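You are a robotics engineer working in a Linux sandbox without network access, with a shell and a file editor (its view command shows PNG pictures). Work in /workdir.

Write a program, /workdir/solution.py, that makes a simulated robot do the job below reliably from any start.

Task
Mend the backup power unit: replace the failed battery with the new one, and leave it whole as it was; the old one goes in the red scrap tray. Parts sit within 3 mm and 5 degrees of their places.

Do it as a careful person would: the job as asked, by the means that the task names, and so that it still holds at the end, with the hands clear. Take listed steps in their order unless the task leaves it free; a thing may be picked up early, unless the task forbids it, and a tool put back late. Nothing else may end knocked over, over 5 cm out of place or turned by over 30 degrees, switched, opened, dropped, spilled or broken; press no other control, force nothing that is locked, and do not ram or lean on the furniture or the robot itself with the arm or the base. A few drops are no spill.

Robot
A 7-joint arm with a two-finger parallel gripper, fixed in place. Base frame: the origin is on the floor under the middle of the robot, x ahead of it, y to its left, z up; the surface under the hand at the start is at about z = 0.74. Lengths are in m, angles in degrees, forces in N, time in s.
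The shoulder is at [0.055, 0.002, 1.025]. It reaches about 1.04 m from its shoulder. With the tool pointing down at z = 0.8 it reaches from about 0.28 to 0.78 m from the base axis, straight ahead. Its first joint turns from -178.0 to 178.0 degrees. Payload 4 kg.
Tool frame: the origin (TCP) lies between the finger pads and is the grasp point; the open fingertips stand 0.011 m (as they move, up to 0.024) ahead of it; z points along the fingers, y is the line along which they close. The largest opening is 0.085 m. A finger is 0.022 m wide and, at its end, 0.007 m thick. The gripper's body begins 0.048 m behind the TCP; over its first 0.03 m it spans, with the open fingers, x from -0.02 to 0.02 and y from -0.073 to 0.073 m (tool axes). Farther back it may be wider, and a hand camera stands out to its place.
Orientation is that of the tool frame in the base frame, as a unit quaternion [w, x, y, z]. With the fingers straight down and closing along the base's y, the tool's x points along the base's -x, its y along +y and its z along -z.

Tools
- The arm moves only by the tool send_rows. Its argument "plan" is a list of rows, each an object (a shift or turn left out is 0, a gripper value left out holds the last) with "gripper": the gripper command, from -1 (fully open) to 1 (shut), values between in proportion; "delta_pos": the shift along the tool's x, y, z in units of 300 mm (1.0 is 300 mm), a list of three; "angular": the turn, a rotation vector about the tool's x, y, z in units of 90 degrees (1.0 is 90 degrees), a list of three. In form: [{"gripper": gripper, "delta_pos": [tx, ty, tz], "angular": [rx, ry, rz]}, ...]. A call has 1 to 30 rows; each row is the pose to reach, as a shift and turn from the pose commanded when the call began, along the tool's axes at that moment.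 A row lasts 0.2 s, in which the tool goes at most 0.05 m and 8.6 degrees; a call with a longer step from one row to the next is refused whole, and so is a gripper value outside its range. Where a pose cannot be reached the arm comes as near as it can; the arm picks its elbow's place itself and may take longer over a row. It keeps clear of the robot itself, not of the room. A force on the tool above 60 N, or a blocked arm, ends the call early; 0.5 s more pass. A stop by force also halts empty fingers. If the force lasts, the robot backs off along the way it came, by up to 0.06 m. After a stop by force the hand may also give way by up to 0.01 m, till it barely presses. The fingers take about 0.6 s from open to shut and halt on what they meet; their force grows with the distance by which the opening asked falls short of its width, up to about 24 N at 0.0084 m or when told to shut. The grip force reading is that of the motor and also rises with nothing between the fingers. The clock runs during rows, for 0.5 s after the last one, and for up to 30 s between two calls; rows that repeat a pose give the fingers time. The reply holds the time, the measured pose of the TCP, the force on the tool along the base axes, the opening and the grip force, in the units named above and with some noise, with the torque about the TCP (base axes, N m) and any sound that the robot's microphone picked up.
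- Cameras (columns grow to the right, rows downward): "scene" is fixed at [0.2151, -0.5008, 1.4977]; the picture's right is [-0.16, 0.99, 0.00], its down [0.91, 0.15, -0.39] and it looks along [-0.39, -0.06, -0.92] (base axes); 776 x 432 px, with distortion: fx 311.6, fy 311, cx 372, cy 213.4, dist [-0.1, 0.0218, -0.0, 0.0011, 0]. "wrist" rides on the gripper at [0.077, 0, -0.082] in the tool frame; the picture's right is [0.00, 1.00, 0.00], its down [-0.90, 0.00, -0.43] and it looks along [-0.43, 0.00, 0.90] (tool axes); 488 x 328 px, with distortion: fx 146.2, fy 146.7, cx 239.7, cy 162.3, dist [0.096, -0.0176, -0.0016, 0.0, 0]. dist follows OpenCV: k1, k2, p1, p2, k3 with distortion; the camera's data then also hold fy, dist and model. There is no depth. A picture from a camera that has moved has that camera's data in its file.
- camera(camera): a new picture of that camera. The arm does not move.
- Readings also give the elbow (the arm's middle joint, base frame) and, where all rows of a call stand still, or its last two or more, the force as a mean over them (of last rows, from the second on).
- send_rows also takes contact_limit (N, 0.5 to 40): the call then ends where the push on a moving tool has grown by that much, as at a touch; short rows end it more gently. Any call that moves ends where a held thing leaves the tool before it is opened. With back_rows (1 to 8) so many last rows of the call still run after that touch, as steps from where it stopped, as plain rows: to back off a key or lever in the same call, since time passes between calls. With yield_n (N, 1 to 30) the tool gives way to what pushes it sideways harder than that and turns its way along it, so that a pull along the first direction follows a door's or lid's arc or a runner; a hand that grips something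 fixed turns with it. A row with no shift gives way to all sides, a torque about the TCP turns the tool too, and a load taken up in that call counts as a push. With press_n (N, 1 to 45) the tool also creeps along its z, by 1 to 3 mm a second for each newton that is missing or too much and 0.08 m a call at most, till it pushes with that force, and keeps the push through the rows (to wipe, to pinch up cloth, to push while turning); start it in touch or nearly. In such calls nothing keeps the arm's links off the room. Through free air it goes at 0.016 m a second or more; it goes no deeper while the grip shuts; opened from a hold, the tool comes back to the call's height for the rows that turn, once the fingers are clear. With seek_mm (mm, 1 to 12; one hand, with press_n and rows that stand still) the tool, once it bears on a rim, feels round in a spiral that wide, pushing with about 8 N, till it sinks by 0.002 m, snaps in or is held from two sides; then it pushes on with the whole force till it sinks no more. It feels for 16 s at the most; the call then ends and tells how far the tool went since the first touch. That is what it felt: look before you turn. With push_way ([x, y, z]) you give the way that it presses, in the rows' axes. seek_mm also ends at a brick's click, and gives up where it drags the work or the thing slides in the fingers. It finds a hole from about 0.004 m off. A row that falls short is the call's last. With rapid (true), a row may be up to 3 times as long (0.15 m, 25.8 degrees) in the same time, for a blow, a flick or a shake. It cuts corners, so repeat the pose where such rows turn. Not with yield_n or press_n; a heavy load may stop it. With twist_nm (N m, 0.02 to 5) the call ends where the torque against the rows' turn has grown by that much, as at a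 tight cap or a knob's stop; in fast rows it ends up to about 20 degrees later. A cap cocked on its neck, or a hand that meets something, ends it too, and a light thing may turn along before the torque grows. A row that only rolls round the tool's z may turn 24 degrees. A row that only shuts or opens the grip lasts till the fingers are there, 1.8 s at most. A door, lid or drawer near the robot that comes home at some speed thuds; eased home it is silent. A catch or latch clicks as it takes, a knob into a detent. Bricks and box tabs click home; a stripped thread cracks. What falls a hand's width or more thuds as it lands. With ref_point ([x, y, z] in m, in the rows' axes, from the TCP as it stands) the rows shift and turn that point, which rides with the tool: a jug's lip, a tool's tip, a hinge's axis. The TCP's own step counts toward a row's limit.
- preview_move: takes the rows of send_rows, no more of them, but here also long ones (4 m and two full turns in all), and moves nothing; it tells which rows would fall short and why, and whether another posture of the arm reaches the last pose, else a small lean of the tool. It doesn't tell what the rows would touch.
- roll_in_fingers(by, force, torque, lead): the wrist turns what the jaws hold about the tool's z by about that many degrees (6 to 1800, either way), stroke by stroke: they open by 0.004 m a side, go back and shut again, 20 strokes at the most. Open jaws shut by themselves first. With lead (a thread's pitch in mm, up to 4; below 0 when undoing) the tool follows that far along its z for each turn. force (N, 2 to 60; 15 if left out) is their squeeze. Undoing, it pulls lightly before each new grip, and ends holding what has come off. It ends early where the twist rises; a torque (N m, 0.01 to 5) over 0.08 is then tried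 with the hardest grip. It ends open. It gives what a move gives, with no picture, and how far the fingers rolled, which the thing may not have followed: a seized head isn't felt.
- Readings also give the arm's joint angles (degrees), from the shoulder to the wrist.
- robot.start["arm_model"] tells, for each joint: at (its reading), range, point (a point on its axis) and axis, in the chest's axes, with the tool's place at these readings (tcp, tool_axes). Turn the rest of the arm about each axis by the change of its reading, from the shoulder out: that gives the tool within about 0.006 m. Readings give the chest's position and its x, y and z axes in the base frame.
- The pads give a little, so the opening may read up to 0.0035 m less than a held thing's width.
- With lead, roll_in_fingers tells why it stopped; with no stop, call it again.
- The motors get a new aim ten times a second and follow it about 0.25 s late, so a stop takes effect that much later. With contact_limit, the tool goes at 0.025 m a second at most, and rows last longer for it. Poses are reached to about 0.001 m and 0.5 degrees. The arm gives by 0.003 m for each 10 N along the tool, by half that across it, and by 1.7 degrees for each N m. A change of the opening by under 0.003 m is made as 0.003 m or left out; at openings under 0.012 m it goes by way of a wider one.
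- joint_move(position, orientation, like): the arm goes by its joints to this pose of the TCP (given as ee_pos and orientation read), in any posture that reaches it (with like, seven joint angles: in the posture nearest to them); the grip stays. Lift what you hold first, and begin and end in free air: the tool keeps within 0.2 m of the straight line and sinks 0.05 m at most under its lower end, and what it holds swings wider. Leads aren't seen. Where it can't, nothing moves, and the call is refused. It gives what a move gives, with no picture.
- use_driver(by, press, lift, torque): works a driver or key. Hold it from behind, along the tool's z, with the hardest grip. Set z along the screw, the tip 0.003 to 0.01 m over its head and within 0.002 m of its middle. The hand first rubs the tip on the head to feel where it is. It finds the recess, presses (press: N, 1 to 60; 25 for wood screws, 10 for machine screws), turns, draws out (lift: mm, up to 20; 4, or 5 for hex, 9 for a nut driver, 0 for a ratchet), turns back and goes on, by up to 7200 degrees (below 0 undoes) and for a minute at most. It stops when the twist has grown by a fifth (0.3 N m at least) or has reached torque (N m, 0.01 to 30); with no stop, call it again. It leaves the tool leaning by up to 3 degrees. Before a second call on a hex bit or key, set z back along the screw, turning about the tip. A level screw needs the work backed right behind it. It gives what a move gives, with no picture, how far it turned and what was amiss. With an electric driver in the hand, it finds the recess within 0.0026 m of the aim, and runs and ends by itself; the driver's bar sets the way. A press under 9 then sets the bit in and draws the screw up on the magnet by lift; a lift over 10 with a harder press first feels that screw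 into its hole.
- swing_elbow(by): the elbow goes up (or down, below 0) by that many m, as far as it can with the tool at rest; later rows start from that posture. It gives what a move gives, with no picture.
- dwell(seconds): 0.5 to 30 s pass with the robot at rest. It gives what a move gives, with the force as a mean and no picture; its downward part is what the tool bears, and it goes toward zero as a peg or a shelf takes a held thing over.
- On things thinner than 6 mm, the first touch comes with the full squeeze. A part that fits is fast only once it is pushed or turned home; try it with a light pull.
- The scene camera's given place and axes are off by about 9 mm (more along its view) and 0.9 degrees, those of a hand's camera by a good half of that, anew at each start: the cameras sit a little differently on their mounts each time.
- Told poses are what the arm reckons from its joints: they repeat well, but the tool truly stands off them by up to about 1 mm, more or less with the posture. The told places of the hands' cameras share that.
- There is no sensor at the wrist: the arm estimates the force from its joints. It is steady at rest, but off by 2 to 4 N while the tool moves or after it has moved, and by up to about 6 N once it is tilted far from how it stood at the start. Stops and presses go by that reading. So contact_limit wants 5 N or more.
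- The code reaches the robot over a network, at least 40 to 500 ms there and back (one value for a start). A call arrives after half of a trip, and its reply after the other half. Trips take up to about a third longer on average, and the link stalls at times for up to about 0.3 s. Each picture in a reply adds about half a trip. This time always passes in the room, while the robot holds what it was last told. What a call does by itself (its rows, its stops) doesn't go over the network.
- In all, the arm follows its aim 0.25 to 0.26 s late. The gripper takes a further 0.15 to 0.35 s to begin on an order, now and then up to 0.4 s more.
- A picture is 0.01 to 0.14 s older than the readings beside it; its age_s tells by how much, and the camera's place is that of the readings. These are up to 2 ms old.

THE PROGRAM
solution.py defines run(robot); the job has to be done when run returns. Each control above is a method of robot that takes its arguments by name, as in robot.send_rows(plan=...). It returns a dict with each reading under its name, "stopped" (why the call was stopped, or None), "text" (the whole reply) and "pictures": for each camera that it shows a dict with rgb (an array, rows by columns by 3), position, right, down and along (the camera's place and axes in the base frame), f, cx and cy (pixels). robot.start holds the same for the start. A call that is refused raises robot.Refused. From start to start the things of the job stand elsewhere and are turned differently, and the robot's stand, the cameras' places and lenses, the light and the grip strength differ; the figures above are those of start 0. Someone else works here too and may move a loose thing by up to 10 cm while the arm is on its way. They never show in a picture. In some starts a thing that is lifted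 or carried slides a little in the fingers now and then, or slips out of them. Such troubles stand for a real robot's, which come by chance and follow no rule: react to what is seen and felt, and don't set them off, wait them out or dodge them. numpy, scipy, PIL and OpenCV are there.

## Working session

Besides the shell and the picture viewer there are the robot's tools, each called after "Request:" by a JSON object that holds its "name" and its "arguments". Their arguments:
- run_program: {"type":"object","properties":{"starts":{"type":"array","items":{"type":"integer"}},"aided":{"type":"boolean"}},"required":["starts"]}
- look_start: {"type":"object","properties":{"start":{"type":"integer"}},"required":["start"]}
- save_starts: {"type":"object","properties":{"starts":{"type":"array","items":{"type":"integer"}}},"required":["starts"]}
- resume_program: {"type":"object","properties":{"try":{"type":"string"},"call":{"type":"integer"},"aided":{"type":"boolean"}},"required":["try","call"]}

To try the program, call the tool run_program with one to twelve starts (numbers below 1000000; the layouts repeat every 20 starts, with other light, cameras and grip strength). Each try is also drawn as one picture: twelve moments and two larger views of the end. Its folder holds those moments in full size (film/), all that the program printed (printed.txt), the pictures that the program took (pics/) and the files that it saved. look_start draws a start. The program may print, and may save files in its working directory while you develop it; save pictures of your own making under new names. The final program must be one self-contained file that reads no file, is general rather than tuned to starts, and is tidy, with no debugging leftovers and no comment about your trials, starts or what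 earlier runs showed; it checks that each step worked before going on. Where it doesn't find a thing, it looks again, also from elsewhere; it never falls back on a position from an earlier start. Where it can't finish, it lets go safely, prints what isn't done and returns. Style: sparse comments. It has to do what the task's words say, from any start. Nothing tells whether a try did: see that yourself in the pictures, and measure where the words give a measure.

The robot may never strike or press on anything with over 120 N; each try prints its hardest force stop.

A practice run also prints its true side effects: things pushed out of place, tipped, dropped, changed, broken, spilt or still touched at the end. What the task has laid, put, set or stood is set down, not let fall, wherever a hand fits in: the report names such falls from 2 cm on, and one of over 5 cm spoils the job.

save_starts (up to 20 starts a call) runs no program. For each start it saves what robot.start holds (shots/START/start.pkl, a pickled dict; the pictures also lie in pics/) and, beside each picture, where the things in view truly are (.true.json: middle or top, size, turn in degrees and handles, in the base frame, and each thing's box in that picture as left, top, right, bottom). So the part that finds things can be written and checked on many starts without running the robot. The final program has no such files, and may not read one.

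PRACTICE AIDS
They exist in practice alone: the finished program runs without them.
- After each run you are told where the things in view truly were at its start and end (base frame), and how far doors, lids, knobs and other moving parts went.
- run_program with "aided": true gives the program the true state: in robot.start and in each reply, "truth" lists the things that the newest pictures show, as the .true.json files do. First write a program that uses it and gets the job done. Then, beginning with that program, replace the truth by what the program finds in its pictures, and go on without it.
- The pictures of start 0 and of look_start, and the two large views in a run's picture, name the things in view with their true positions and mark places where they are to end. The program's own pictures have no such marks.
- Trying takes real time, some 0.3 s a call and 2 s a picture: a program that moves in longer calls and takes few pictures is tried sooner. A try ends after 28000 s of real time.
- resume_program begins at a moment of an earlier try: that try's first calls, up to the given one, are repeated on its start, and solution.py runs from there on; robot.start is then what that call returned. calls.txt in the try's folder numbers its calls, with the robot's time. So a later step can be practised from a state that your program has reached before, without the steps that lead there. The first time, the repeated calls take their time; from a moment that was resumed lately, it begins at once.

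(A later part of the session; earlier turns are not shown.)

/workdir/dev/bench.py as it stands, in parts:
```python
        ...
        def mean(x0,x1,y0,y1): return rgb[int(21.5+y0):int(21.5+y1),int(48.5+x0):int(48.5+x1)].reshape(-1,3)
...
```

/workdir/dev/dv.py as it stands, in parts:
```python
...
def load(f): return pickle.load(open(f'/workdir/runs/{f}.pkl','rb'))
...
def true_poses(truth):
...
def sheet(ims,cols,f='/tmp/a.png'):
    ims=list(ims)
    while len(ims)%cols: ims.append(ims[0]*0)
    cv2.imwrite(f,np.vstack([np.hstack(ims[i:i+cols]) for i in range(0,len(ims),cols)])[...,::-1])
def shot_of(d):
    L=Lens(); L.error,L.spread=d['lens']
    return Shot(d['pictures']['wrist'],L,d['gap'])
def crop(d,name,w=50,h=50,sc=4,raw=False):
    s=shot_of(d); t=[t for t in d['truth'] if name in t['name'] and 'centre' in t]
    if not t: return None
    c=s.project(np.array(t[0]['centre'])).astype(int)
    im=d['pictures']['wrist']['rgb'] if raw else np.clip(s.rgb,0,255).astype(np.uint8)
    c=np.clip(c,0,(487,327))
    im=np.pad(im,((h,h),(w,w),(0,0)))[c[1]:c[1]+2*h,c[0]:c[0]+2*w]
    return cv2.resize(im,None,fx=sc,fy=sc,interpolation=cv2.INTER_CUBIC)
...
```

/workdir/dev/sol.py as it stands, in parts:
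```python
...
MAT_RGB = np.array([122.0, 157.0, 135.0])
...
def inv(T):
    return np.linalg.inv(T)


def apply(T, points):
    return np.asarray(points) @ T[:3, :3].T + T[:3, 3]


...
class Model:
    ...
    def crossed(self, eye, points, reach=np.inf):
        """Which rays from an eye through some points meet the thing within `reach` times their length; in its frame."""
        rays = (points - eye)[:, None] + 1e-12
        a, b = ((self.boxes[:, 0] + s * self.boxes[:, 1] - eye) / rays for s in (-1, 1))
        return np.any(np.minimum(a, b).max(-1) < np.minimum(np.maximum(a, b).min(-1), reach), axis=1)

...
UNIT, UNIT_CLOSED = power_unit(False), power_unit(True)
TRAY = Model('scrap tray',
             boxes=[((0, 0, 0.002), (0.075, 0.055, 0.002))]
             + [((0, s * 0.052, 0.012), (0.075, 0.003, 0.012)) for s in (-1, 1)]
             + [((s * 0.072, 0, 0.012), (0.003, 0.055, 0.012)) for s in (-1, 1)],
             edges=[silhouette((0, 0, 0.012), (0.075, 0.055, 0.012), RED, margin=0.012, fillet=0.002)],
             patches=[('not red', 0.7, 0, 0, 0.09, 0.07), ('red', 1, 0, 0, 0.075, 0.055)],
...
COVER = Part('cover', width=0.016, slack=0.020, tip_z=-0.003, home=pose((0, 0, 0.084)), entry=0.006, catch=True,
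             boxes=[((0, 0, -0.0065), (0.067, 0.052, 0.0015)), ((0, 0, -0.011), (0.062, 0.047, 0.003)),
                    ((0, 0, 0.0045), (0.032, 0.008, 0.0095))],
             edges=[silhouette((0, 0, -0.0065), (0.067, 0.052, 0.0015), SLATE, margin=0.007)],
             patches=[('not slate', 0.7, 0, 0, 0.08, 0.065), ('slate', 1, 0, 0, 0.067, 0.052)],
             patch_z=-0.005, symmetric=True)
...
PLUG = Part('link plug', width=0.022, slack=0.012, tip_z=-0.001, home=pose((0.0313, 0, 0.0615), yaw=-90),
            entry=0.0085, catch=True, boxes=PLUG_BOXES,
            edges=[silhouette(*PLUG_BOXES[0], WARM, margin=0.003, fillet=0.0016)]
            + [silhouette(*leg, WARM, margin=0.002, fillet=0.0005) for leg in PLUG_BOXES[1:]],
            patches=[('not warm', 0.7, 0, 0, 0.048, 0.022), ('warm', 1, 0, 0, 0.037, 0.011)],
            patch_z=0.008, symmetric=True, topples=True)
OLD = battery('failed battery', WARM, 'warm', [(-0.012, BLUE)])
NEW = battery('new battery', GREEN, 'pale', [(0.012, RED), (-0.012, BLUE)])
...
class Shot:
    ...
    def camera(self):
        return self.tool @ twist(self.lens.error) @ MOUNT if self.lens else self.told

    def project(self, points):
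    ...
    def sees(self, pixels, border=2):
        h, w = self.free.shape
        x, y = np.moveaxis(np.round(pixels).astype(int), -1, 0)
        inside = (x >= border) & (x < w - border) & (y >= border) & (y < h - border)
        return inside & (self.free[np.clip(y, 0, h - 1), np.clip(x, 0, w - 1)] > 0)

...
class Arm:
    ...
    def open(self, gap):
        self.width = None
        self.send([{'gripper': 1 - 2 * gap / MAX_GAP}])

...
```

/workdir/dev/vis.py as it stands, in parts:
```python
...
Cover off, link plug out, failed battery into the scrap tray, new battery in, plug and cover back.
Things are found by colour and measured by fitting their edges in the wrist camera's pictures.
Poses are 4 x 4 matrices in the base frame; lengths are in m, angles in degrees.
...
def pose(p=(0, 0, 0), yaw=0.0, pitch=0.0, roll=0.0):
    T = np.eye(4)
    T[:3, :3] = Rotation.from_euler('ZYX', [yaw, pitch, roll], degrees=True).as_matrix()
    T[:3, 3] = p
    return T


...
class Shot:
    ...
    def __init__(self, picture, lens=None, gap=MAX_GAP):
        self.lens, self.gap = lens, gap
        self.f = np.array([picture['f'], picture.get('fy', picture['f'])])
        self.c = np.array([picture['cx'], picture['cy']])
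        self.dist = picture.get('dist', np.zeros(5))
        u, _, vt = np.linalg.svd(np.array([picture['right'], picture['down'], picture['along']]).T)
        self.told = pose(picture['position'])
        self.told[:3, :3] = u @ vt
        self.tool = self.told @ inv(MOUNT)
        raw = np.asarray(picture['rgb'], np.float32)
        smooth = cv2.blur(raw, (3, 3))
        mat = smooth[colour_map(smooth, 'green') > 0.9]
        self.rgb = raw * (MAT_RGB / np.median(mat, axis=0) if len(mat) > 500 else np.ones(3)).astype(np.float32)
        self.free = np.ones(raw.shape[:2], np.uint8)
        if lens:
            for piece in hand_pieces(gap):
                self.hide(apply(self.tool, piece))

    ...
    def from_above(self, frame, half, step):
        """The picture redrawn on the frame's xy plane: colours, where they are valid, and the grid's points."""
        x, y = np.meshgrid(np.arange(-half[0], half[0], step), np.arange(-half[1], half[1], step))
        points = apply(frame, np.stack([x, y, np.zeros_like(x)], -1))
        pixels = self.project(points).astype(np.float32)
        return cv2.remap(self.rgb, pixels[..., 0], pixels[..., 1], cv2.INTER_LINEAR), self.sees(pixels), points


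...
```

Request:
{"name": "run_program", "arguments": {"starts": [33,34,35,36,37,38,39,40,41,42], "aided": false}}

```text
start 33: the program ran to its end; ended at 208 s after 128 calls; force stops 0; side effects: none; picture: runs/021_start33/film.png
truly, at the start (base frame, m): new battery middle [0.377, -0.493, 0.772], turned 91.0 degrees; battery cover middle [0.448, -0.379, 0.83], turned -135.0 degrees; red scrap tray top [0.627, -0.2, 0.75], turned 45.0 degrees; red scrap tray middle [0.627, -0.2, 0.758], turned -135.0 degrees
truly, at the end (base frame, m): battery cover middle [0.448, -0.379, 0.83], turned -135.0 degrees; failed battery middle [0.626, -0.199, 0.776], turned -135.0 degrees; backup power unit middle [0.476, -0.352, 0.784], turned -135.0 degrees; green job board middle [0.435, -0.336, 0.743], turned -135.0 degrees; backup power leaflet middle [0.608, -0.588, 0.873], turned -139.0 degrees; red scrap tray middle [0.627, -0.2, 0.758], turned -135.0 degrees
The new battery left the fingers.
The battery is replaced and the unit is whole again.

start 34: the program ran to its end; ended at 230 s after 130 calls; force stops 0; side effects: none; picture: runs/021_start34/film.png
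truly, at the start (base frame, m): new battery middle [0.375, -0.424, 0.772], turned -56.0 degrees; battery cover middle [0.59, -0.308, 0.83], turned -135.0 degrees; red scrap tray top [0.769, -0.129, 0.75], turned 45.0 degrees; backup power unit middle [0.617, -0.281, 0.784], turned -135.0 degrees; green job board middle [0.576, -0.265, 0.743], turned -135.0 degrees; red scrap tray middle [0.769, -0.129, 0.758], turned -135.0 degrees
truly, at the end (base frame, m): battery cover middle [0.59, -0.308, 0.83], turned -135.0 degrees; failed battery middle [0.769, -0.128, 0.776], turned -135.0 degrees; backup power unit middle [0.617, -0.281, 0.784], turned -135.0 degrees; green job board middle [0.576, -0.265, 0.743], turned -135.0 degrees; backup power leaflet middle [0.838, -0.478, 0.873], turned -131.0 degrees; red scrap tray middle [0.769, -0.129, 0.758], turned -135.0 degrees
The new battery left the fingers.
The battery is replaced and the unit is whole again.

start 35: the program ran to its end; ended at 170 s after 111 calls; force stops 0; side effects: none; picture: runs/021_start35/film.png
truly, at the start (base frame, m): new battery middle [0.378, -0.525, 0.772], turned -17.0 degrees; battery cover middle [0.484, -0.344, 0.83], turned -135.0 degrees; red scrap tray top [0.663, -0.165, 0.75], turned 45.0 degrees; backup power unit middle [0.511, -0.316, 0.784], turned -135.0 degrees; green job board middle [0.47, -0.301, 0.743], turned -135.0 degrees; red scrap tray middle [0.663, -0.165, 0.758], turned -135.0 degrees
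truly, at the end (base frame, m): battery cover middle [0.484, -0.344, 0.83], turned -135.0 degrees; failed battery middle [0.662, -0.165, 0.776], turned -135.0 degrees; red scrap tray top [0.663, -0.165, 0.75], turned 45.0 degrees; backup power unit middle [0.511, -0.317, 0.784], turned -135.0 degrees; green job board middle [0.47, -0.301, 0.743], turned -135.0 degrees; red scrap tray middle [0.663, -0.165, 0.758], turned -135.0 degrees; backup power leaflet middle [0.806, -0.46, 0.873], turned -141.0 degrees
The battery is replaced and the unit is whole again.

start 36: the program ran to its end; ended at 190 s after 119 calls; force stops 0; side effects: none; picture: runs/021_start36/film.png
truly, at the start (base frame, m): new battery middle [0.456, -0.486, 0.772], turned 50.0 degrees; battery cover middle [0.59, -0.308, 0.83], turned -135.0 degrees; red scrap tray top [0.769, -0.13, 0.75], turned 45.0 degrees; backup power unit middle [0.617, -0.281, 0.784], turned -135.0 degrees; red scrap tray middle [0.769, -0.13, 0.758], turned -135.0 degrees; green job board middle [0.576, -0.265, 0.743], turned -135.0 degrees
truly, at the end (base frame, m): battery cover middle [0.59, -0.309, 0.83], turned -135.0 degrees; failed battery middle [0.758, -0.119, 0.776], turned -135.0 degrees; red scrap tray top [0.769, -0.13, 0.75], turned 45.0 degrees; backup power unit middle [0.617, -0.281, 0.784], turned -135.0 degrees; green job board middle [0.576, -0.265, 0.743], turned -135.0 degrees; red scrap tray middle [0.769, -0.13, 0.758], turned -135.0 degrees; backup power leaflet middle [0.881, -0.42, 0.873], turned -141.0 degrees
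Trying again: the new battery is not where the hand came down.
The battery is replaced and the unit is whole again.

start 37: the program ran to its end; ended at 196 s after 122 calls; force stops 0; side effects: none; picture: runs/021_start37/film.png
truly, at the start (base frame, m): new battery middle [0.015, -0.695, 0.772], turned 134.0 degrees; battery cover middle [0.149, -0.635, 0.83], turned -180.0 degrees; red scrap tray top [0.402, -0.635, 0.75], turned 0.0 degrees; backup power unit middle [0.188, -0.635, 0.784], turned -180.0 degrees; green job board middle [0.17, -0.595, 0.743], turned -180.0 degrees
truly, at the end (base frame, m): battery cover middle [0.149, -0.635, 0.83], turned -180.0 degrees; failed battery middle [0.403, -0.633, 0.776], turned 180.0 degrees; red scrap tray top [0.402, -0.635, 0.75], turned 0.0 degrees; backup power unit middle [0.187, -0.635, 0.784], turned -180.0 degrees; green job board middle [0.17, -0.595, 0.743], turned -180.0 degrees; red scrap tray middle [0.402, -0.635, 0.758], turned -180.0 degrees; backup power leaflet middle [0.213, -0.945, 0.873], turned 173.0 degrees
The battery is replaced and the unit is whole again.

start 38: the program ran to its end; ended at 162 s after 112 calls; force stops 0; side effects: none; picture: runs/021_start38/film.png
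truly, at the start (base frame, m): new battery middle [0.254, -0.437, 0.772], turned 175.0 degrees; battery cover middle [0.249, -0.535, 0.83], turned -180.0 degrees; red scrap tray top [0.502, -0.535, 0.75], turned 0.0 degrees; backup power unit middle [0.288, -0.535, 0.784], turned -180.0 degrees; green job board middle [0.27, -0.495, 0.743], turned -180.0 degrees
truly, at the end (base frame, m): battery cover middle [0.249, -0.535, 0.83], turned -180.0 degrees; failed battery middle [0.502, -0.536, 0.776], turned -180.0 degrees; red scrap tray top [0.502, -0.535, 0.75], turned 0.0 degrees; backup power unit middle [0.288, -0.535, 0.784], turned -180.0 degrees; green job board middle [0.27, -0.495, 0.743], turned -180.0 degrees; red scrap tray middle [0.502, -0.535, 0.758], turned -180.0 degrees; backup power leaflet middle [0.358, -0.836, 0.873], turned 168.0 degrees
The battery is replaced and the unit is whole again.

start 39: the program ran to its end; ended at 214 s after 143 calls; force stops 0; side effects: none; picture: runs/021_start39/film.png
truly, at the start (base frame, m): new battery middle [0.344, -0.49, 0.772], turned -154.0 degrees; battery cover middle [0.484, -0.414, 0.83], turned -135.0 degrees; red scrap tray top [0.663, -0.235, 0.75], turned 45.0 degrees
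truly, at the end (base frame, m): battery cover middle [0.484, -0.414, 0.83], turned -135.0 degrees; failed battery middle [0.663, -0.236, 0.776], turned -135.0 degrees; red scrap tray top [0.663, -0.236, 0.75], turned 45.0 degrees; backup power unit middle [0.511, -0.387, 0.784], turned -135.0 degrees; green job board middle [0.47, -0.371, 0.743], turned -135.0 degrees; backup power leaflet middle [0.698, -0.603, 0.873], turned -127.0 degrees; red scrap tray middle [0.663, -0.236, 0.758], turned -135.0 degrees
The new battery left the fingers.
The new battery left the fingers.
Trying again: the link plug is not where the hand came down.
The battery is replaced and the unit is whole again.

start 40: the program ran to its end; ended at 165 s after 110 calls; force stops 0; side effects: none; picture: runs/021_start40/film.png
truly, at the start (base frame, m): new battery middle [-0.012, -0.455, 0.772], turned 95.0 degrees; battery cover middle [0.099, -0.535, 0.83], turned -180.0 degrees; red scrap tray top [0.352, -0.535, 0.75], turned 0.0 degrees; backup power unit middle [0.138, -0.535, 0.784], turned -180.0 degrees; green job board middle [0.12, -0.495, 0.743], turned -180.0 degrees; red scrap tray middle [0.352, -0.535, 0.758], turned -180.0 degrees
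truly, at the end (base frame, m): battery cover middle [0.099, -0.535, 0.83], turned -180.0 degrees; failed battery middle [0.352, -0.535, 0.776], turned -180.0 degrees; red scrap tray top [0.352, -0.535, 0.75], turned 0.0 degrees; backup power unit middle [0.137, -0.535, 0.784], turned -180.0 degrees; green job board middle [0.12, -0.495, 0.743], turned -180.0 degrees; red scrap tray middle [0.352, -0.535, 0.758], turned 180.0 degrees; backup power leaflet middle [0.183, -0.848, 0.873], turned 173.0 degrees
The battery is replaced and the unit is whole again.

start 41: the program ran to its end; ended at 230 s after 130 calls; force stops 0; side effects: none; picture: runs/021_start41/film.png
truly, at the start (base frame, m): new battery middle [0.056, -0.552, 0.772], turned 106.0 degrees; battery cover middle [0.249, -0.535, 0.83], turned -180.0 degrees; red scrap tray top [0.502, -0.535, 0.75], turned 0.0 degrees; green job board middle [0.27, -0.495, 0.743], turned -180.0 degrees; backup power unit middle [0.288, -0.535, 0.784], turned -180.0 degrees
truly, at the end (base frame, m): battery cover middle [0.249, -0.535, 0.83], turned 180.0 degrees; failed battery middle [0.503, -0.535, 0.776], turned 180.0 degrees; red scrap tray top [0.502, -0.535, 0.75], turned 0.0 degrees; backup power unit middle [0.288, -0.535, 0.784], turned -180.0 degrees; green job board middle [0.27, -0.495, 0.743], turned -180.0 degrees; red scrap tray middle [0.502, -0.535, 0.758], turned 180.0 degrees; backup power leaflet middle [0.367, -0.825, 0.873], turned 165.0 degrees
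The cover left the fingers.
The battery is replaced and the unit is whole again.

start 42: the program ran to its end; ended at 200 s after 132 calls; force stops 0; side effects: none; picture: runs/021_start42/film.png
truly, at the start (base frame, m): new battery middle [0.242, -0.381, 0.772], turned 25.0 degrees; battery cover middle [0.448, -0.308, 0.83], turned -135.0 degrees; red scrap tray top [0.627, -0.13, 0.75], turned 45.0 degrees; red scrap tray middle [0.627, -0.13, 0.758], turned -135.0 degrees; backup power unit middle [0.475, -0.281, 0.784], turned -135.0 degrees
truly, at the end (base frame, m): battery cover middle [0.448, -0.308, 0.83], turned -135.0 degrees; failed battery middle [0.628, -0.13, 0.776], turned -135.0 degrees; red scrap tray top [0.627, -0.13, 0.75], turned 45.0 degrees; backup power unit middle [0.475, -0.281, 0.784], turned -135.0 degrees; green job board middle [0.435, -0.265, 0.743], turned -135.0 degrees; backup power leaflet middle [0.692, -0.415, 0.873], turned -139.0 degrees; red scrap tray middle [0.627, -0.13, 0.758], turned -135.0 degrees
The failed battery left the fingers.
Trying again: the link plug is not where the hand came down.
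The battery is replaced and the unit is whole again.
```

View /workdir/runs/021_start39/film.png

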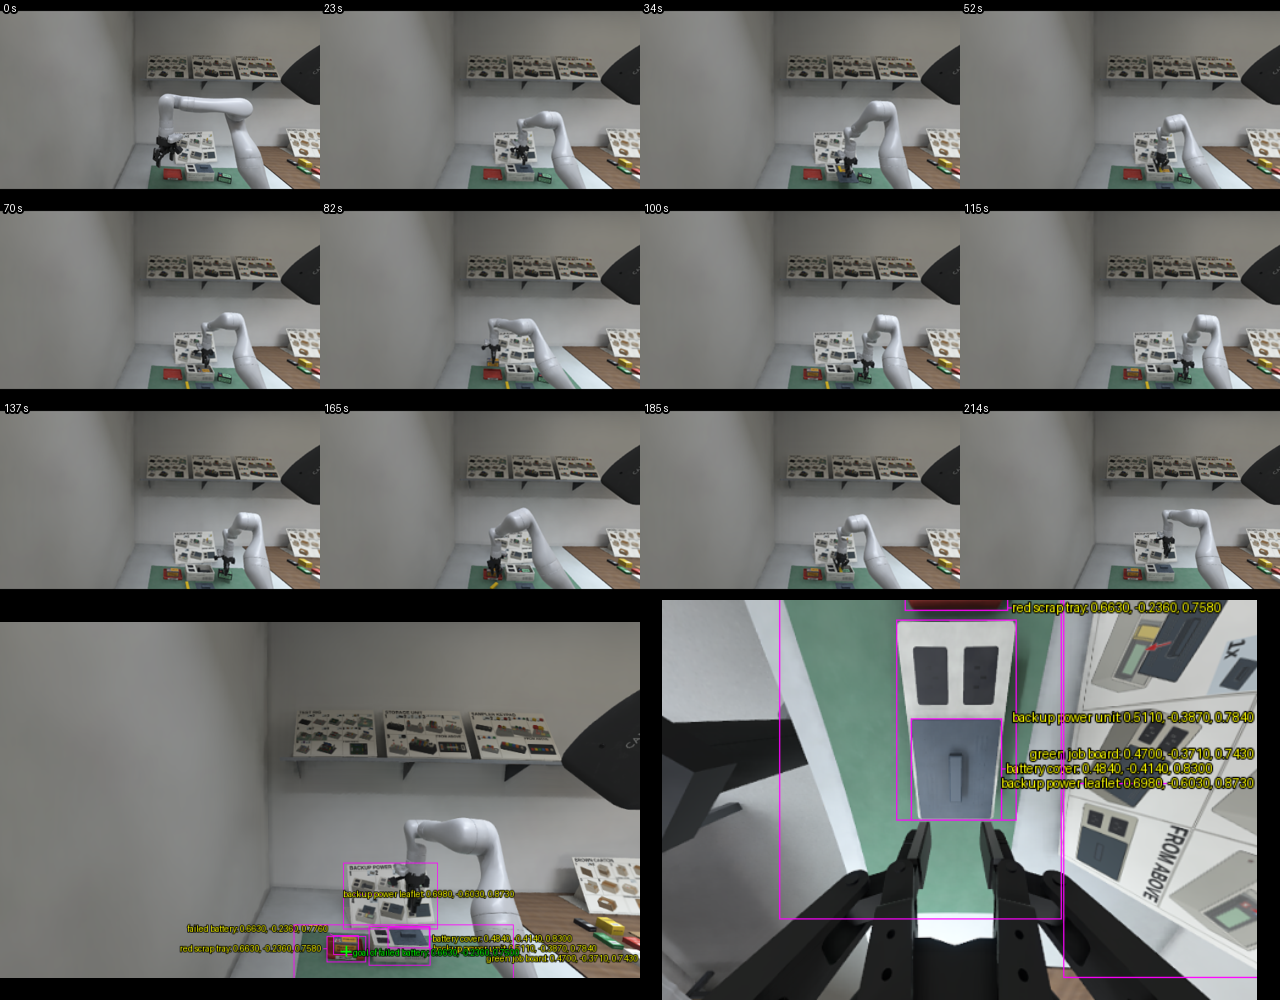

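```bash
cd /workdir; ls runs/021_start39 runs/021_start39/pics | head -70 | tr '\n' ' '; cat dev/scenD.py; grep -h CASE runs/020_start*/log.txt
```

```text
runs/021_start39: calls.txt film film.png pics printed.txt solution.py  runs/021_start39/pics: 000_scene.json 000_scene.png 000_wrist.json 000_wrist.png 004_wrist.json 004_wrist.png 007_wrist.json 007_wrist.png 009_wrist.json 009_wrist.png 012_wrist.json 012_wrist.png 014_wrist.json 014_wrist.png 016_wrist.json 016_wrist.png 024_wrist.json 024_wrist.png 028_wrist.json 028_wrist.png 031_wrist.json 031_wrist.png 034_wrist.json 034_wrist.png 037_wrist.json 037_wrist.png 044_wrist.json 044_wrist.png 049_wrist.json 049_wrist.png 052_wrist.json 052_wrist.png 055_wrist.json 055_wrist.png 057_wrist.json 057_wrist.png 065_wrist.json 065_wrist.png 071_wrist.json 071_wrist.png 074_wrist.json 074_wrist.png 077_wrist.json 077_wrist.png 084_wrist.json 084_wrist.png 086_wrist.json 086_wrist.png 090_wrist.json 090_wrist.png 097_wrist.json 097_wrist.png 099_wrist.json 099_wrist.png 101_wrist.json 101_wrist.png 105_wrist.json 105_wrist.png 111_wrist.json 111_wrist.png 115_wrist.json 

# ======== scenario: collect views of parts that have fallen awkwardly ========
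def _run(robot):
    rng = np.random.default_rng()
    job = Job(robot)
    job.survey()
    def drop(part, places, xy, yaw=0.0, dz=0.0):
        job.pick(part, places)
        T = job.at[UNIT] @ pose((*xy, 0), yaw) @ part.home @ inv(job.grip)
        job.travel(T)
        job.arm.go(shifted(job.arm.aim, dz=dz))
        lost = level(job.arm.tool @ job.grip)
        job.arm.open(job.grasp.gap); job.held = None; job.at[part] = lost
        n = _S['n'] + 1
        for turn in (-135, -65, 0, 65, 135):
            way = np.radians(job.arm.azimuth(lost) + turn)
            job.look_over(lost[:3, 3] + 0.04 * (turn != 0) * np.array([np.cos(way), np.sin(way), 0]), 0.17, turn)
        G, tilt, _ = _S['truth'][part]
        print('CASE', part.name, n, _rel(G), 'tilt', tilt)
        job.at[part] = G
        return G, tilt
    def safe(f):
        try: return f()
        except Trouble as e: print('scenario trouble', e); raise GiveUp('x')
    kind = rng.integers(4)
    if kind == 0:
        G, tilt = drop(COVER, job.parking, (rng.uniform(-0.02, 0.02), rng.uniform(0.058, 0.095)), rng.uniform(-15, 15))
        if tilt < 5: job.transfer(COVER, job.parking)
        else: job.at[COVER] = job.at[UNIT] @ pose((0, 0.085, 0.05), roll=-70)
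    else:
        job.transfer(COVER, job.parking)
    if kind in (0, 1, 2):
        drop(PLUG, job.parking, (rng.uniform(0, 1) ** 2 * 0.02 * rng.choice([-1, 1]), rng.uniform(0, 1) ** 2 * 0.03), rng.uniform(-15, 15), -rng.uniform(0, 0.01))
    else:
        job.transfer(PLUG, job.parking)
        drop(OLD, job.tray_places, (rng.choice([rng.uniform(0.02, 0.06), rng.uniform(0.15, 0.2)]), rng.uniform(-0.01, 0.01)), rng.uniform(-5, 5))
    drop(NEW, job.home_place, (rng.uniform(-0.11, -0.072), rng.uniform(-0.02, 0.02)), rng.uniform(-40, 40))
CASE cover 7 (-20.1 83.7 51.0 y178.0 t0.0) tilt 69
CASE link plug 14 (21.3 6.7 70.0 y-103.1 t0.0) tilt 1
CASE new battery 21 (-151.7 -6.0 48.0 y-91.1 t0.0) tilt 90
CASE cover 7 (-7.6 95.6 46.0 y-179.9 t0.0) tilt 53
CASE link plug 14 (25.1 -0.0 69.0 y0.1 t0.0) tilt 90
CASE link plug 14 (13.2 16.2 79.0 y-95.9 t0.0) tilt 16
CASE new battery 21 (-143.8 31.5 48.0 y-89.9 t0.0) tilt 90
CASE link plug 14 (48.0 -2.3 60.0 y-89.6 t0.0) tilt 16
CASE cover 7 (16.1 88.5 50.0 y179.1 t0.0) tilt 63
CASE link plug 14 (3.8 11.1 69.0 y-50.9 t0.0) tilt 90
CASE new battery 21 (-199.9 23.6 26.0 y-179.9 t0.0) tilt 180
CASE cover 7 (-15.7 79.0 51.0 y-176.1 t0.0) tilt 67
CASE link plug 14 (29.4 6.9 70.0 y-73.1 t0.0) tilt 0
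CASE cover 7 (-6.6 101.1 43.0 y-179.9 t0.0) tilt 44
CASE link plug 14 (20.6 6.9 69.0 y-0.1 t0.0) tilt 90
CASE link plug 12 (3.1 5.2 70.0 y101.7 t0.0) tilt 179
CASE new battery 19 (-128.1 -76.9 21.0 y-89.3 t0.0) tilt 90
CASE link plug 12 (21.2 15.3 78.0 y179.6 t0.0) tilt 86
CASE new battery 19 (-208.9 -19.0 26.0 y-164.4 t0.0) tilt 180
CASE link plug 14 (31.8 0.6 70.0 y-99.5 t0.0) tilt 0
CASE new battery 21 (-123.1 -18.7 48.0 y-158.5 t0.0) tilt 90
CASE link plug 12 (0.7 4.5 69.0 y-76.3 t0.0) tilt 90
CASE new battery 19 (-202.9 18.1 26.0 y175.7 t0.0) tilt 180
CASE cover 9 (14.5 94.6 47.0 y-179.1 t0.0) tilt 55
CASE link plug 16 (25.7 11.2 69.0 y-93.2 t0.0) tilt 0
CASE new battery 23 (-146.9 -13.5 48.0 y-90.2 t0.0) tilt 90
```

```bash
cd /workdir; head -30 runs/021_start39/calls.txt | cut -c1-200; grep -c . runs/021_start39/calls.txt; grep -n -i "left\|stop" runs/021_start*/calls.txt | cut -c1-220 | head -20; cat dev/stats.sh
```

```text
1 7.9 s joint_move
2 11.0 s send_rows
3 11.1 s camera
4 15.4 s send_rows
5 15.5 s camera
6 19.1 s send_rows
7 19.1 s camera
8 22.7 s send_rows
9 22.8 s camera
10 25.3 s send_rows
11 25.3 s camera
12 27.7 s send_rows
13 27.8 s camera
14 28.8 s send_rows
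15 30.1 s send_rows
16 31.7 s send_rows
17 32.7 s send_rows
18 34.4 s send_rows
19 34.5 s camera
20 35.6 s send_rows
21 40.6 s send_rows
22 40.6 s camera
23 41.9 s send_rows
24 43.3 s send_rows
25 43.3 s camera
26 46.8 s send_rows
27 46.9 s camera
28 47.9 s send_rows
29 50.2 s send_rows
30 50.3 s camera
143
#!/bin/bash
# brief per-run digest
for d in "$@"; do echo "--- $d  $(grep -o ' t[0-9]* n' $d/log.txt | tail -1)"; grep -v '^ \|^==' $d/log.txt | uniq -c | cut -c1-200; grep -B0 'left the tool' $d/log.txt | cut -c1-120; done
```

```bash
cd /workdir; for r in runs/01[0-7]_start*; do if [ -f $r/log.txt ]; then grep -B3 -A6 "left the fingers" $r/log.txt | grep -E "left the tool|left the fingers|spot.*True" | sed "s|^|$(basename $r) |" | cut -c1-170; fi; done
```

```text
011_start12   #41 t70 n22 cont=9 (-128.1 -5.4 86.0 y-89.5 t0.2) F [-0.8, 0.2, -0.1] gap 0.0 24.5 j7 11  stopped in row 10: the held thing left the tool; the commanded pos
011_start12 The link plug left the fingers.
011_start12      spot link plug True 0.3s ('(-127.5 -2.3 11.5 y-90.1 t0.0)', 'err(-1.1 3.0 0.5 y-0.4 T0) !!!')
013_start12   #111 t183 n5  (-0.5 133.6 133.9 y-0.7 t-0.0) F [-1.4, 0.3, -1.5] gap 0.0 26.1 j7 65  stopped in row 5: the held thing left the tool; the commanded pose is 
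013_start12 The cover left the fingers.
013_start12      spot cover True 0.1s ('(-0.4 135.3 14.0 y-1.1 t0.0)', 'err(-0.3 1.3 0.0 y-0.6 T0)')
013_start2   #51 t83 n4  (-1.3 -0.4 151.8 y-0.4 t-0.1) F [-0.6, 0.4, 0.9] gap 0.0328 0.1 j7 82  stopped in row 4: the held thing left the tool; the commanded pose is 
013_start2 The failed battery left the fingers.
013_start2      spot failed battery True 0.6s ('(-9.1 4.3 32.0 y4.5 t0.0)', 'err(-5.2 -1.3 -10.0 y4.3 T12) !!!')
016_start16   #122 t196 n22 cont=9 (139.0 144.5 83.8 y179.9 t-55.0) F [0.1, 1.0, 0.4] gap 0.0632 0.0 [  13   80   32   31    8  111 -129]  stopped in row 7: the held thin
016_start16 The link plug left the fingers.
016_start16 The link plug left the fingers.
016_start16   #194 t329 n22 cont=9 (140.2 145.7 62.2 y179.5 t-55.1) F [-0.5, 0.2, 0.0] gap 0.0556 3.4 [  14   82   38   31    2  110 -129]  stopped in row 12: the held th
016_start16 The link plug left the fingers.
017_start20   #62 t99 n13  (-0.4 -0.1 149.4 y0.4 t-0.2) F [0.4, -1.0, -1.4] gap 0.0264 2.2 j3 -39 j7 65  stopped in row 13: the held thing left the tool; the commanded po
017_start20 The new battery left the fingers.
017_start20      spot new battery True 0.9s ('(-1.4 0.2 32.0 y0.4 t0.0)', 'err(-1.3 -0.3 0.0 y0.3 T0)')
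017_start26   #65 t106 n23  (-148.4 -39.7 152.1 y165.8 t-0.0) F [0.7, 1.2, 0.9] gap 0.0 23.4 j3 23 j7 -91 thud stopped in row 5: the held thing left the tool; the command
017_start26 The new battery left the fingers.
017_start26      spot new battery True 0.8s ('(-160.3 -43.0 26.0 y152.3 t0.0)', 'err(-0.7 0.2 -0.0 y0.2 T0)')
017_start30   #100 t201 n5  (-0.1 135.3 133.7 y-0.2 t-0.2) F [-0.5, 1.0, 0.0] gap 0.0 24.3 j3 -14 j7 81 thud stopped in row 5: the held thing left the tool; the commanded
017_start30 The cover left the fingers.
017_start30      spot cover True 0.2s ('(0.4 135.0 14.0 y-0.1 t0.0)', 'err(0.4 0.1 0.0 y-0.2 T0)')
017_start32   #101 t174 n6  (-0.1 -0.0 133.4 y-0.3 t-0.5) F [-1.6, -0.9, -0.8] gap 0.0 30.8 j3 -27 j7 61  stopped in row 6: the held thing left the tool; the commanded po
017_start32 The cover left the fingers.
017_start32      spot cover True 0.3s ('(2.3 37.1 90.1 y-2.2 t2.4)', 'err(0.7 0.8 0.1 y-0.6 T2)')
```

```bash
cd /workdir/dev; cat > cases.py <<'E'
import glob,re,pickle
from dv import *
def cases():
    out=[]
    for r in sorted(glob.glob('/workdir/runs/020_start*')+glob.glob('/workdir/runs/022_start*')):
        for l in open(r+'/log.txt'):
            m=re.match(r'CASE (.*) (\d+) \(',l)
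            if m: out.append((r.split('/')[-1],m[1],int(m[2])))
    return out
FULL={'cover':'battery cover','link plug':'battery link plug','new battery':'new battery','failed battery':'failed battery'}
E
cat > t20.py <<'E'
from cases import *
import sys
ims=[]
for run,name,n in [c for c in cases() if c[1]==sys.argv[1]][:int(sys.argv[2])]:
    for k in range(5):
        d=load(f'{run}/s{n+k:03d}')
        im=crop(d,FULL[name],w=60,h=45,sc=2)
        ims.append(im if im is not None else np.zeros((180,240,3),np.uint8))
sheet(ims,5)
print([t for t in d['truth'] if name in t['name']])
E
python t20.py "new battery" 6
```

```text
[{'name': 'new battery', 'centre': [0.075, -0.503, 0.794], 'size': [0.097, 0.043, 0.052], 'yaw': 21.0, 'tilt': 90, 'foot_top_z': [0.746, 0.843]}]
```

View /tmp/a.png

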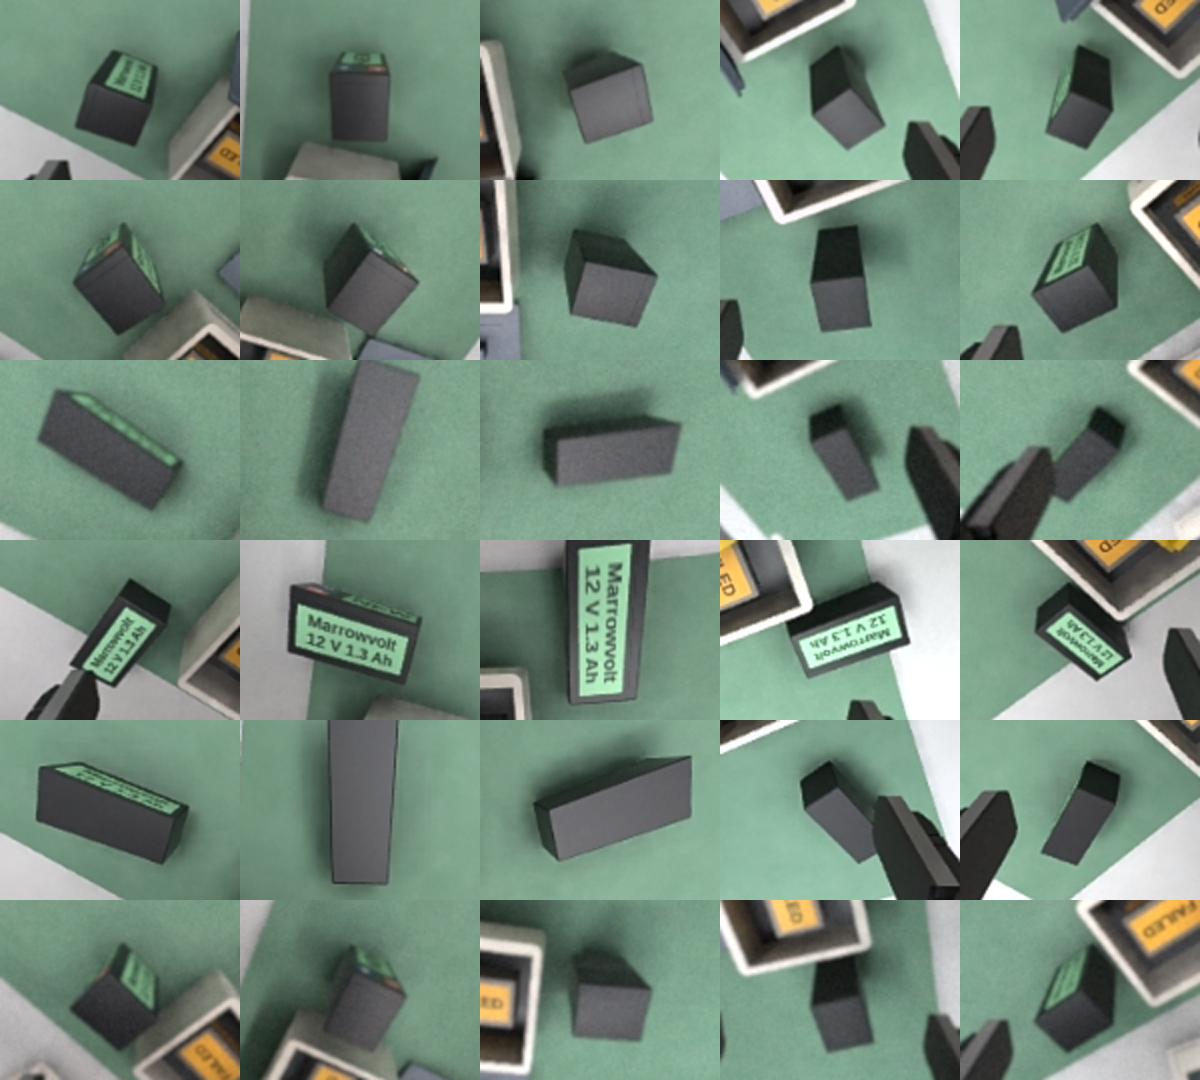

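```bash
cd /workdir/dev; cat > t20.py <<'E'
from cases import *
import sys
ims=[]
cs=[c for c in cases() if c[1]=='link plug']
cs=[cs[i] for i in (1,2,3,4,7,8)]+[c for c in cases() if c[1]=='cover'][:1]
for run,name,n in cs:
    for k in range(5):
        d=load(f'{run}/s{n+k:03d}')
        im=crop(d,FULL[name],w=60,h=40,sc=2)
        ims.append(im if im is not None else np.zeros((160,240,3),np.uint8))
sheet(ims,5)
E
python t20.py
```

```text
(no output)
```

View /tmp/a.png

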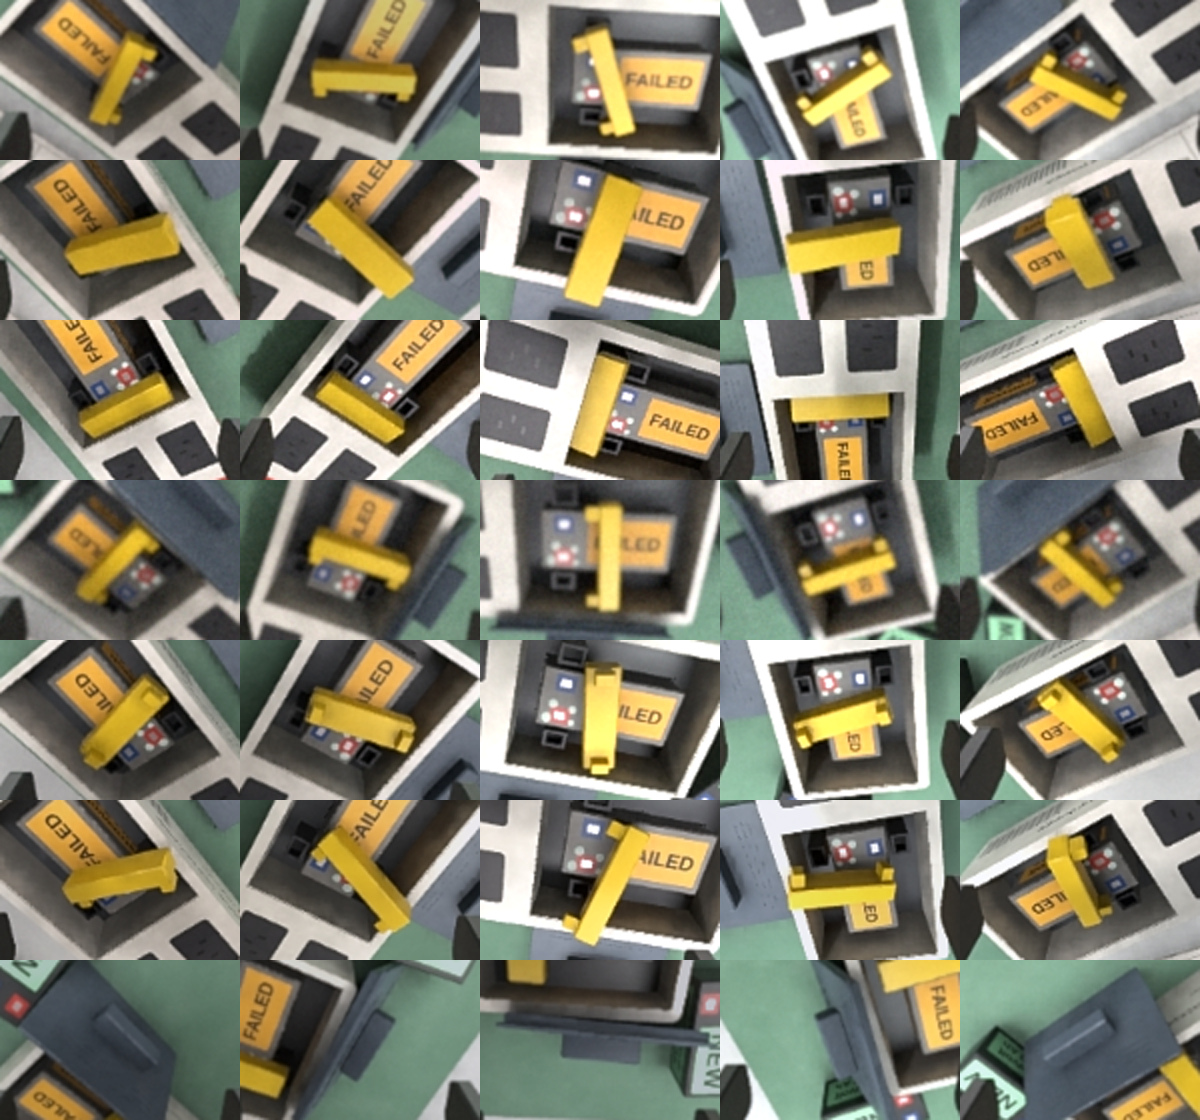

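```bash
cd /workdir/dev; cat > t21.py <<'E'
from cases import *
faces={'+y':pose((0,0.0215,0),roll=-90),'-y':pose((0,-0.0215,0),roll=90),'+x':pose((0.0485,0,0),pitch=90),'-x':pose((-0.0485,0,0),pitch=-90),'+z':pose((0,0,0.026))}
best={}
for f in sorted(glob.glob('/workdir/runs/017_start*/s*.pkl')+glob.glob('/workdir/runs/020_start*/s*.pkl')):
    d=pickle.load(open(f,'rb'))
    ts=[t for t in d['truth'] or [] if t['name'] in('new battery','failed battery') and 'centre' in t and t['tilt']==0 and t['centre'][2]<0.777]
    if not ts or not d['lens'][0].any(): continue
    pic=d['pictures']['wrist']; eye=np.array(pic['position'])
    for t in ts:
        T=true_poses([t])[t['name']]
        for k,F in faces.items():
            W=T@F; r=eye-W[:3,3]; dist=np.linalg.norm(r); q=r@W[:3,2]/dist**3
            if -r@np.array(pic['along'])/dist<0.6 or dist<0.13: continue
            best.setdefault((t['name'],k),[]).append((q,f,W))
ims=[]
for key in sorted(best):
    n=0
    for q,f,W in sorted(best[key],key=lambda a:-a[0]):
        d=pickle.load(open(f,'rb')); s=shot_of(d)
        rgb,valid,_=s.from_above(W,(0.06,0.035),0.0005)
        if valid.mean()<0.99: continue
        im=np.clip(rgb*1.3,0,255).astype(np.uint8).copy()
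        cv2.putText(im,key[0][:3]+key[1],(2,10),0,0.4,(255,0,0))
        for x in range(20,240,20): im[-4:,x]=(255,0,0)
        for y in range(10,140,20): im[y,:4]=(255,0,0)
        ims.append(im); n+=1
        if n==2: break
sheet(ims,4)
E
python t21.py
```

```text
(no output)
```

View /tmp/a.png

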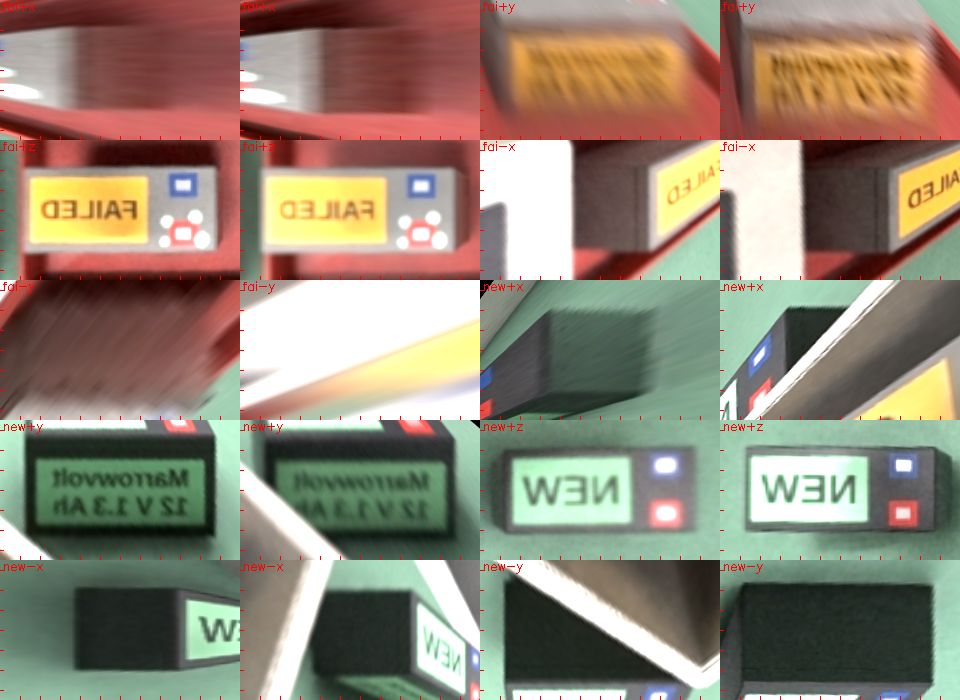

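```bash
cd /workdir/dev; for f in p1_head p2_vision p3_arm p4_job; do cp $f.py $f.v4; done; cp sol.py sol.v4
cat > t22.py <<'E'
from cases import *
# colour statistics of plug / label / cases, from the true poses in ordinary runs
import collections
S=collections.defaultdict(list)
for f in sorted(glob.glob('/workdir/runs/017_start*/s*.pkl'))[::3]:
    d=pickle.load(open(f,'rb'))
    if not d['lens'][0].any() or 'power unit' not in d['at']: continue
    s=shot_of(d); eye=s.camera[:3,3]; at={m:d['at'][m.name] for m in (UNIT,TRAY,COVER,PLUG,OLD,NEW) if m.name in d['at']}
    tr={t['name']:t for t in d['truth'] or [] if 'centre' in t}
    for key,m,p,n in [('plug top',PLUG,(0,0,.0115),(0,0,1)),('plug side',PLUG,(0,.011,.004),(0,1,0)),('plug side',PLUG,(0,-.011,.004),(0,-1,0)),
        ('old label',OLD,(-.015,.012,.026),(0,0,1)),('old slabel',OLD,(.038,.0215,.008),(0,1,0)),('old top',OLD,(.019,0,.026),(0,0,1)),('old end',OLD,(.0485,0,.012),(1,0,0)),('old end',OLD,(-.0485,0,.012),(-1,0,0)),('old side',OLD,(0,-.0215,.012),(0,-1,0)),
        ('new label',NEW,(-.015,.012,.026),(0,0,1)),('new slabel',NEW,(.038,.0215,0),(0,1,0)),('new top',NEW,(.019,0,.026),(0,0,1)),('new side',NEW,(0,-.0215,0),(0,-1,0)),('new end',NEW,(.0485,0,0),(1,0,0)),
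        ('cover',COVER,(0,.03,-.005),(0,0,1)),('cover side',COVER,(0,.008,.005),(0,1,0))]:
        t=tr.get(FULL[m.name])
        if m not in at or not t or d['held'] or np.linalg.norm(at[m][:3,3]-t['centre'])>0.002: continue
        P=apply(at[m],p); r=eye-P
        if r@(at[m][:3,:3]@n)/np.linalg.norm(r)<0.35 or not s.sees(s.project(P)): continue
        if any(o.crossed(apply(inv(U),eye),apply(inv(U),[P]),0.99)[0] for o,U in at.items() if o is not m): continue
        x,y=np.round(s.project(P)).astype(int); S[key].append(s.rgb[y,x])
for k,v in S.items():
    v=np.array(v); L=np.log(v+10)
    q=lambda a:' '.join('%5.2f'%x for x in np.percentile(a,(5,50,95)))
    print('%-11s n%3d light %s | r-g %s | g-b %s'%(k,len(v),np.percentile(v.mean(1),(5,50,95)).round(),q(L[:,0]-L[:,1]),q(L[:,1]-L[:,2])))
print(np.log(MAT_RGB+10)[[0,1]]-np.log(MAT_RGB+10)[[1,2]])
E
python t22.py
```

```text
plug top    n 37 light [124. 189. 243.] | r-g -0.01  0.16  0.19 | g-b  0.33  0.58  1.35
old label   n 37 light [116. 181. 206.] | r-g  0.10  0.27  0.32 | g-b  0.55  0.72  0.91
old top     n 30 light [ 81. 129. 150.] | r-g  0.01  0.03  0.15 | g-b  0.01  0.02  0.40
new label   n 35 light [105. 210. 251.] | r-g -0.33 -0.29 -0.19 | g-b  0.08  0.20  0.24
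new top     n 30 light [ 43.  78. 107.] | r-g -0.11 -0.01  0.11 | g-b -0.05 -0.02  0.26
new end     n  3 light [ 33.  35. 203.] | r-g -0.24 -0.18 -0.03 | g-b -0.01  0.08  0.10
cover       n 62 light [111. 139. 163.] | r-g -0.09 -0.06 -0.04 | g-b -0.11 -0.09 -0.07
plug side   n  7 light [ 49.  92. 177.] | r-g  0.10  0.13  0.19 | g-b  0.77  1.14  1.23
old side    n  4 light [ 9. 21. 27.] | r-g  0.02  0.04  0.13 | g-b -0.02  0.05  0.09
new slabel  n  3 light [ 88.  96. 113.] | r-g -0.40 -0.37 -0.34 | g-b  0.24  0.26  0.33
old end     n  7 light [51. 64. 72.] | r-g  0.14  0.18  0.22 | g-b  0.04  0.05  0.09
new side    n  3 light [36. 41. 50.] | r-g -0.20 -0.19 -0.12 | g-b  0.07  0.11  0.12
[-0.24  0.14]
```

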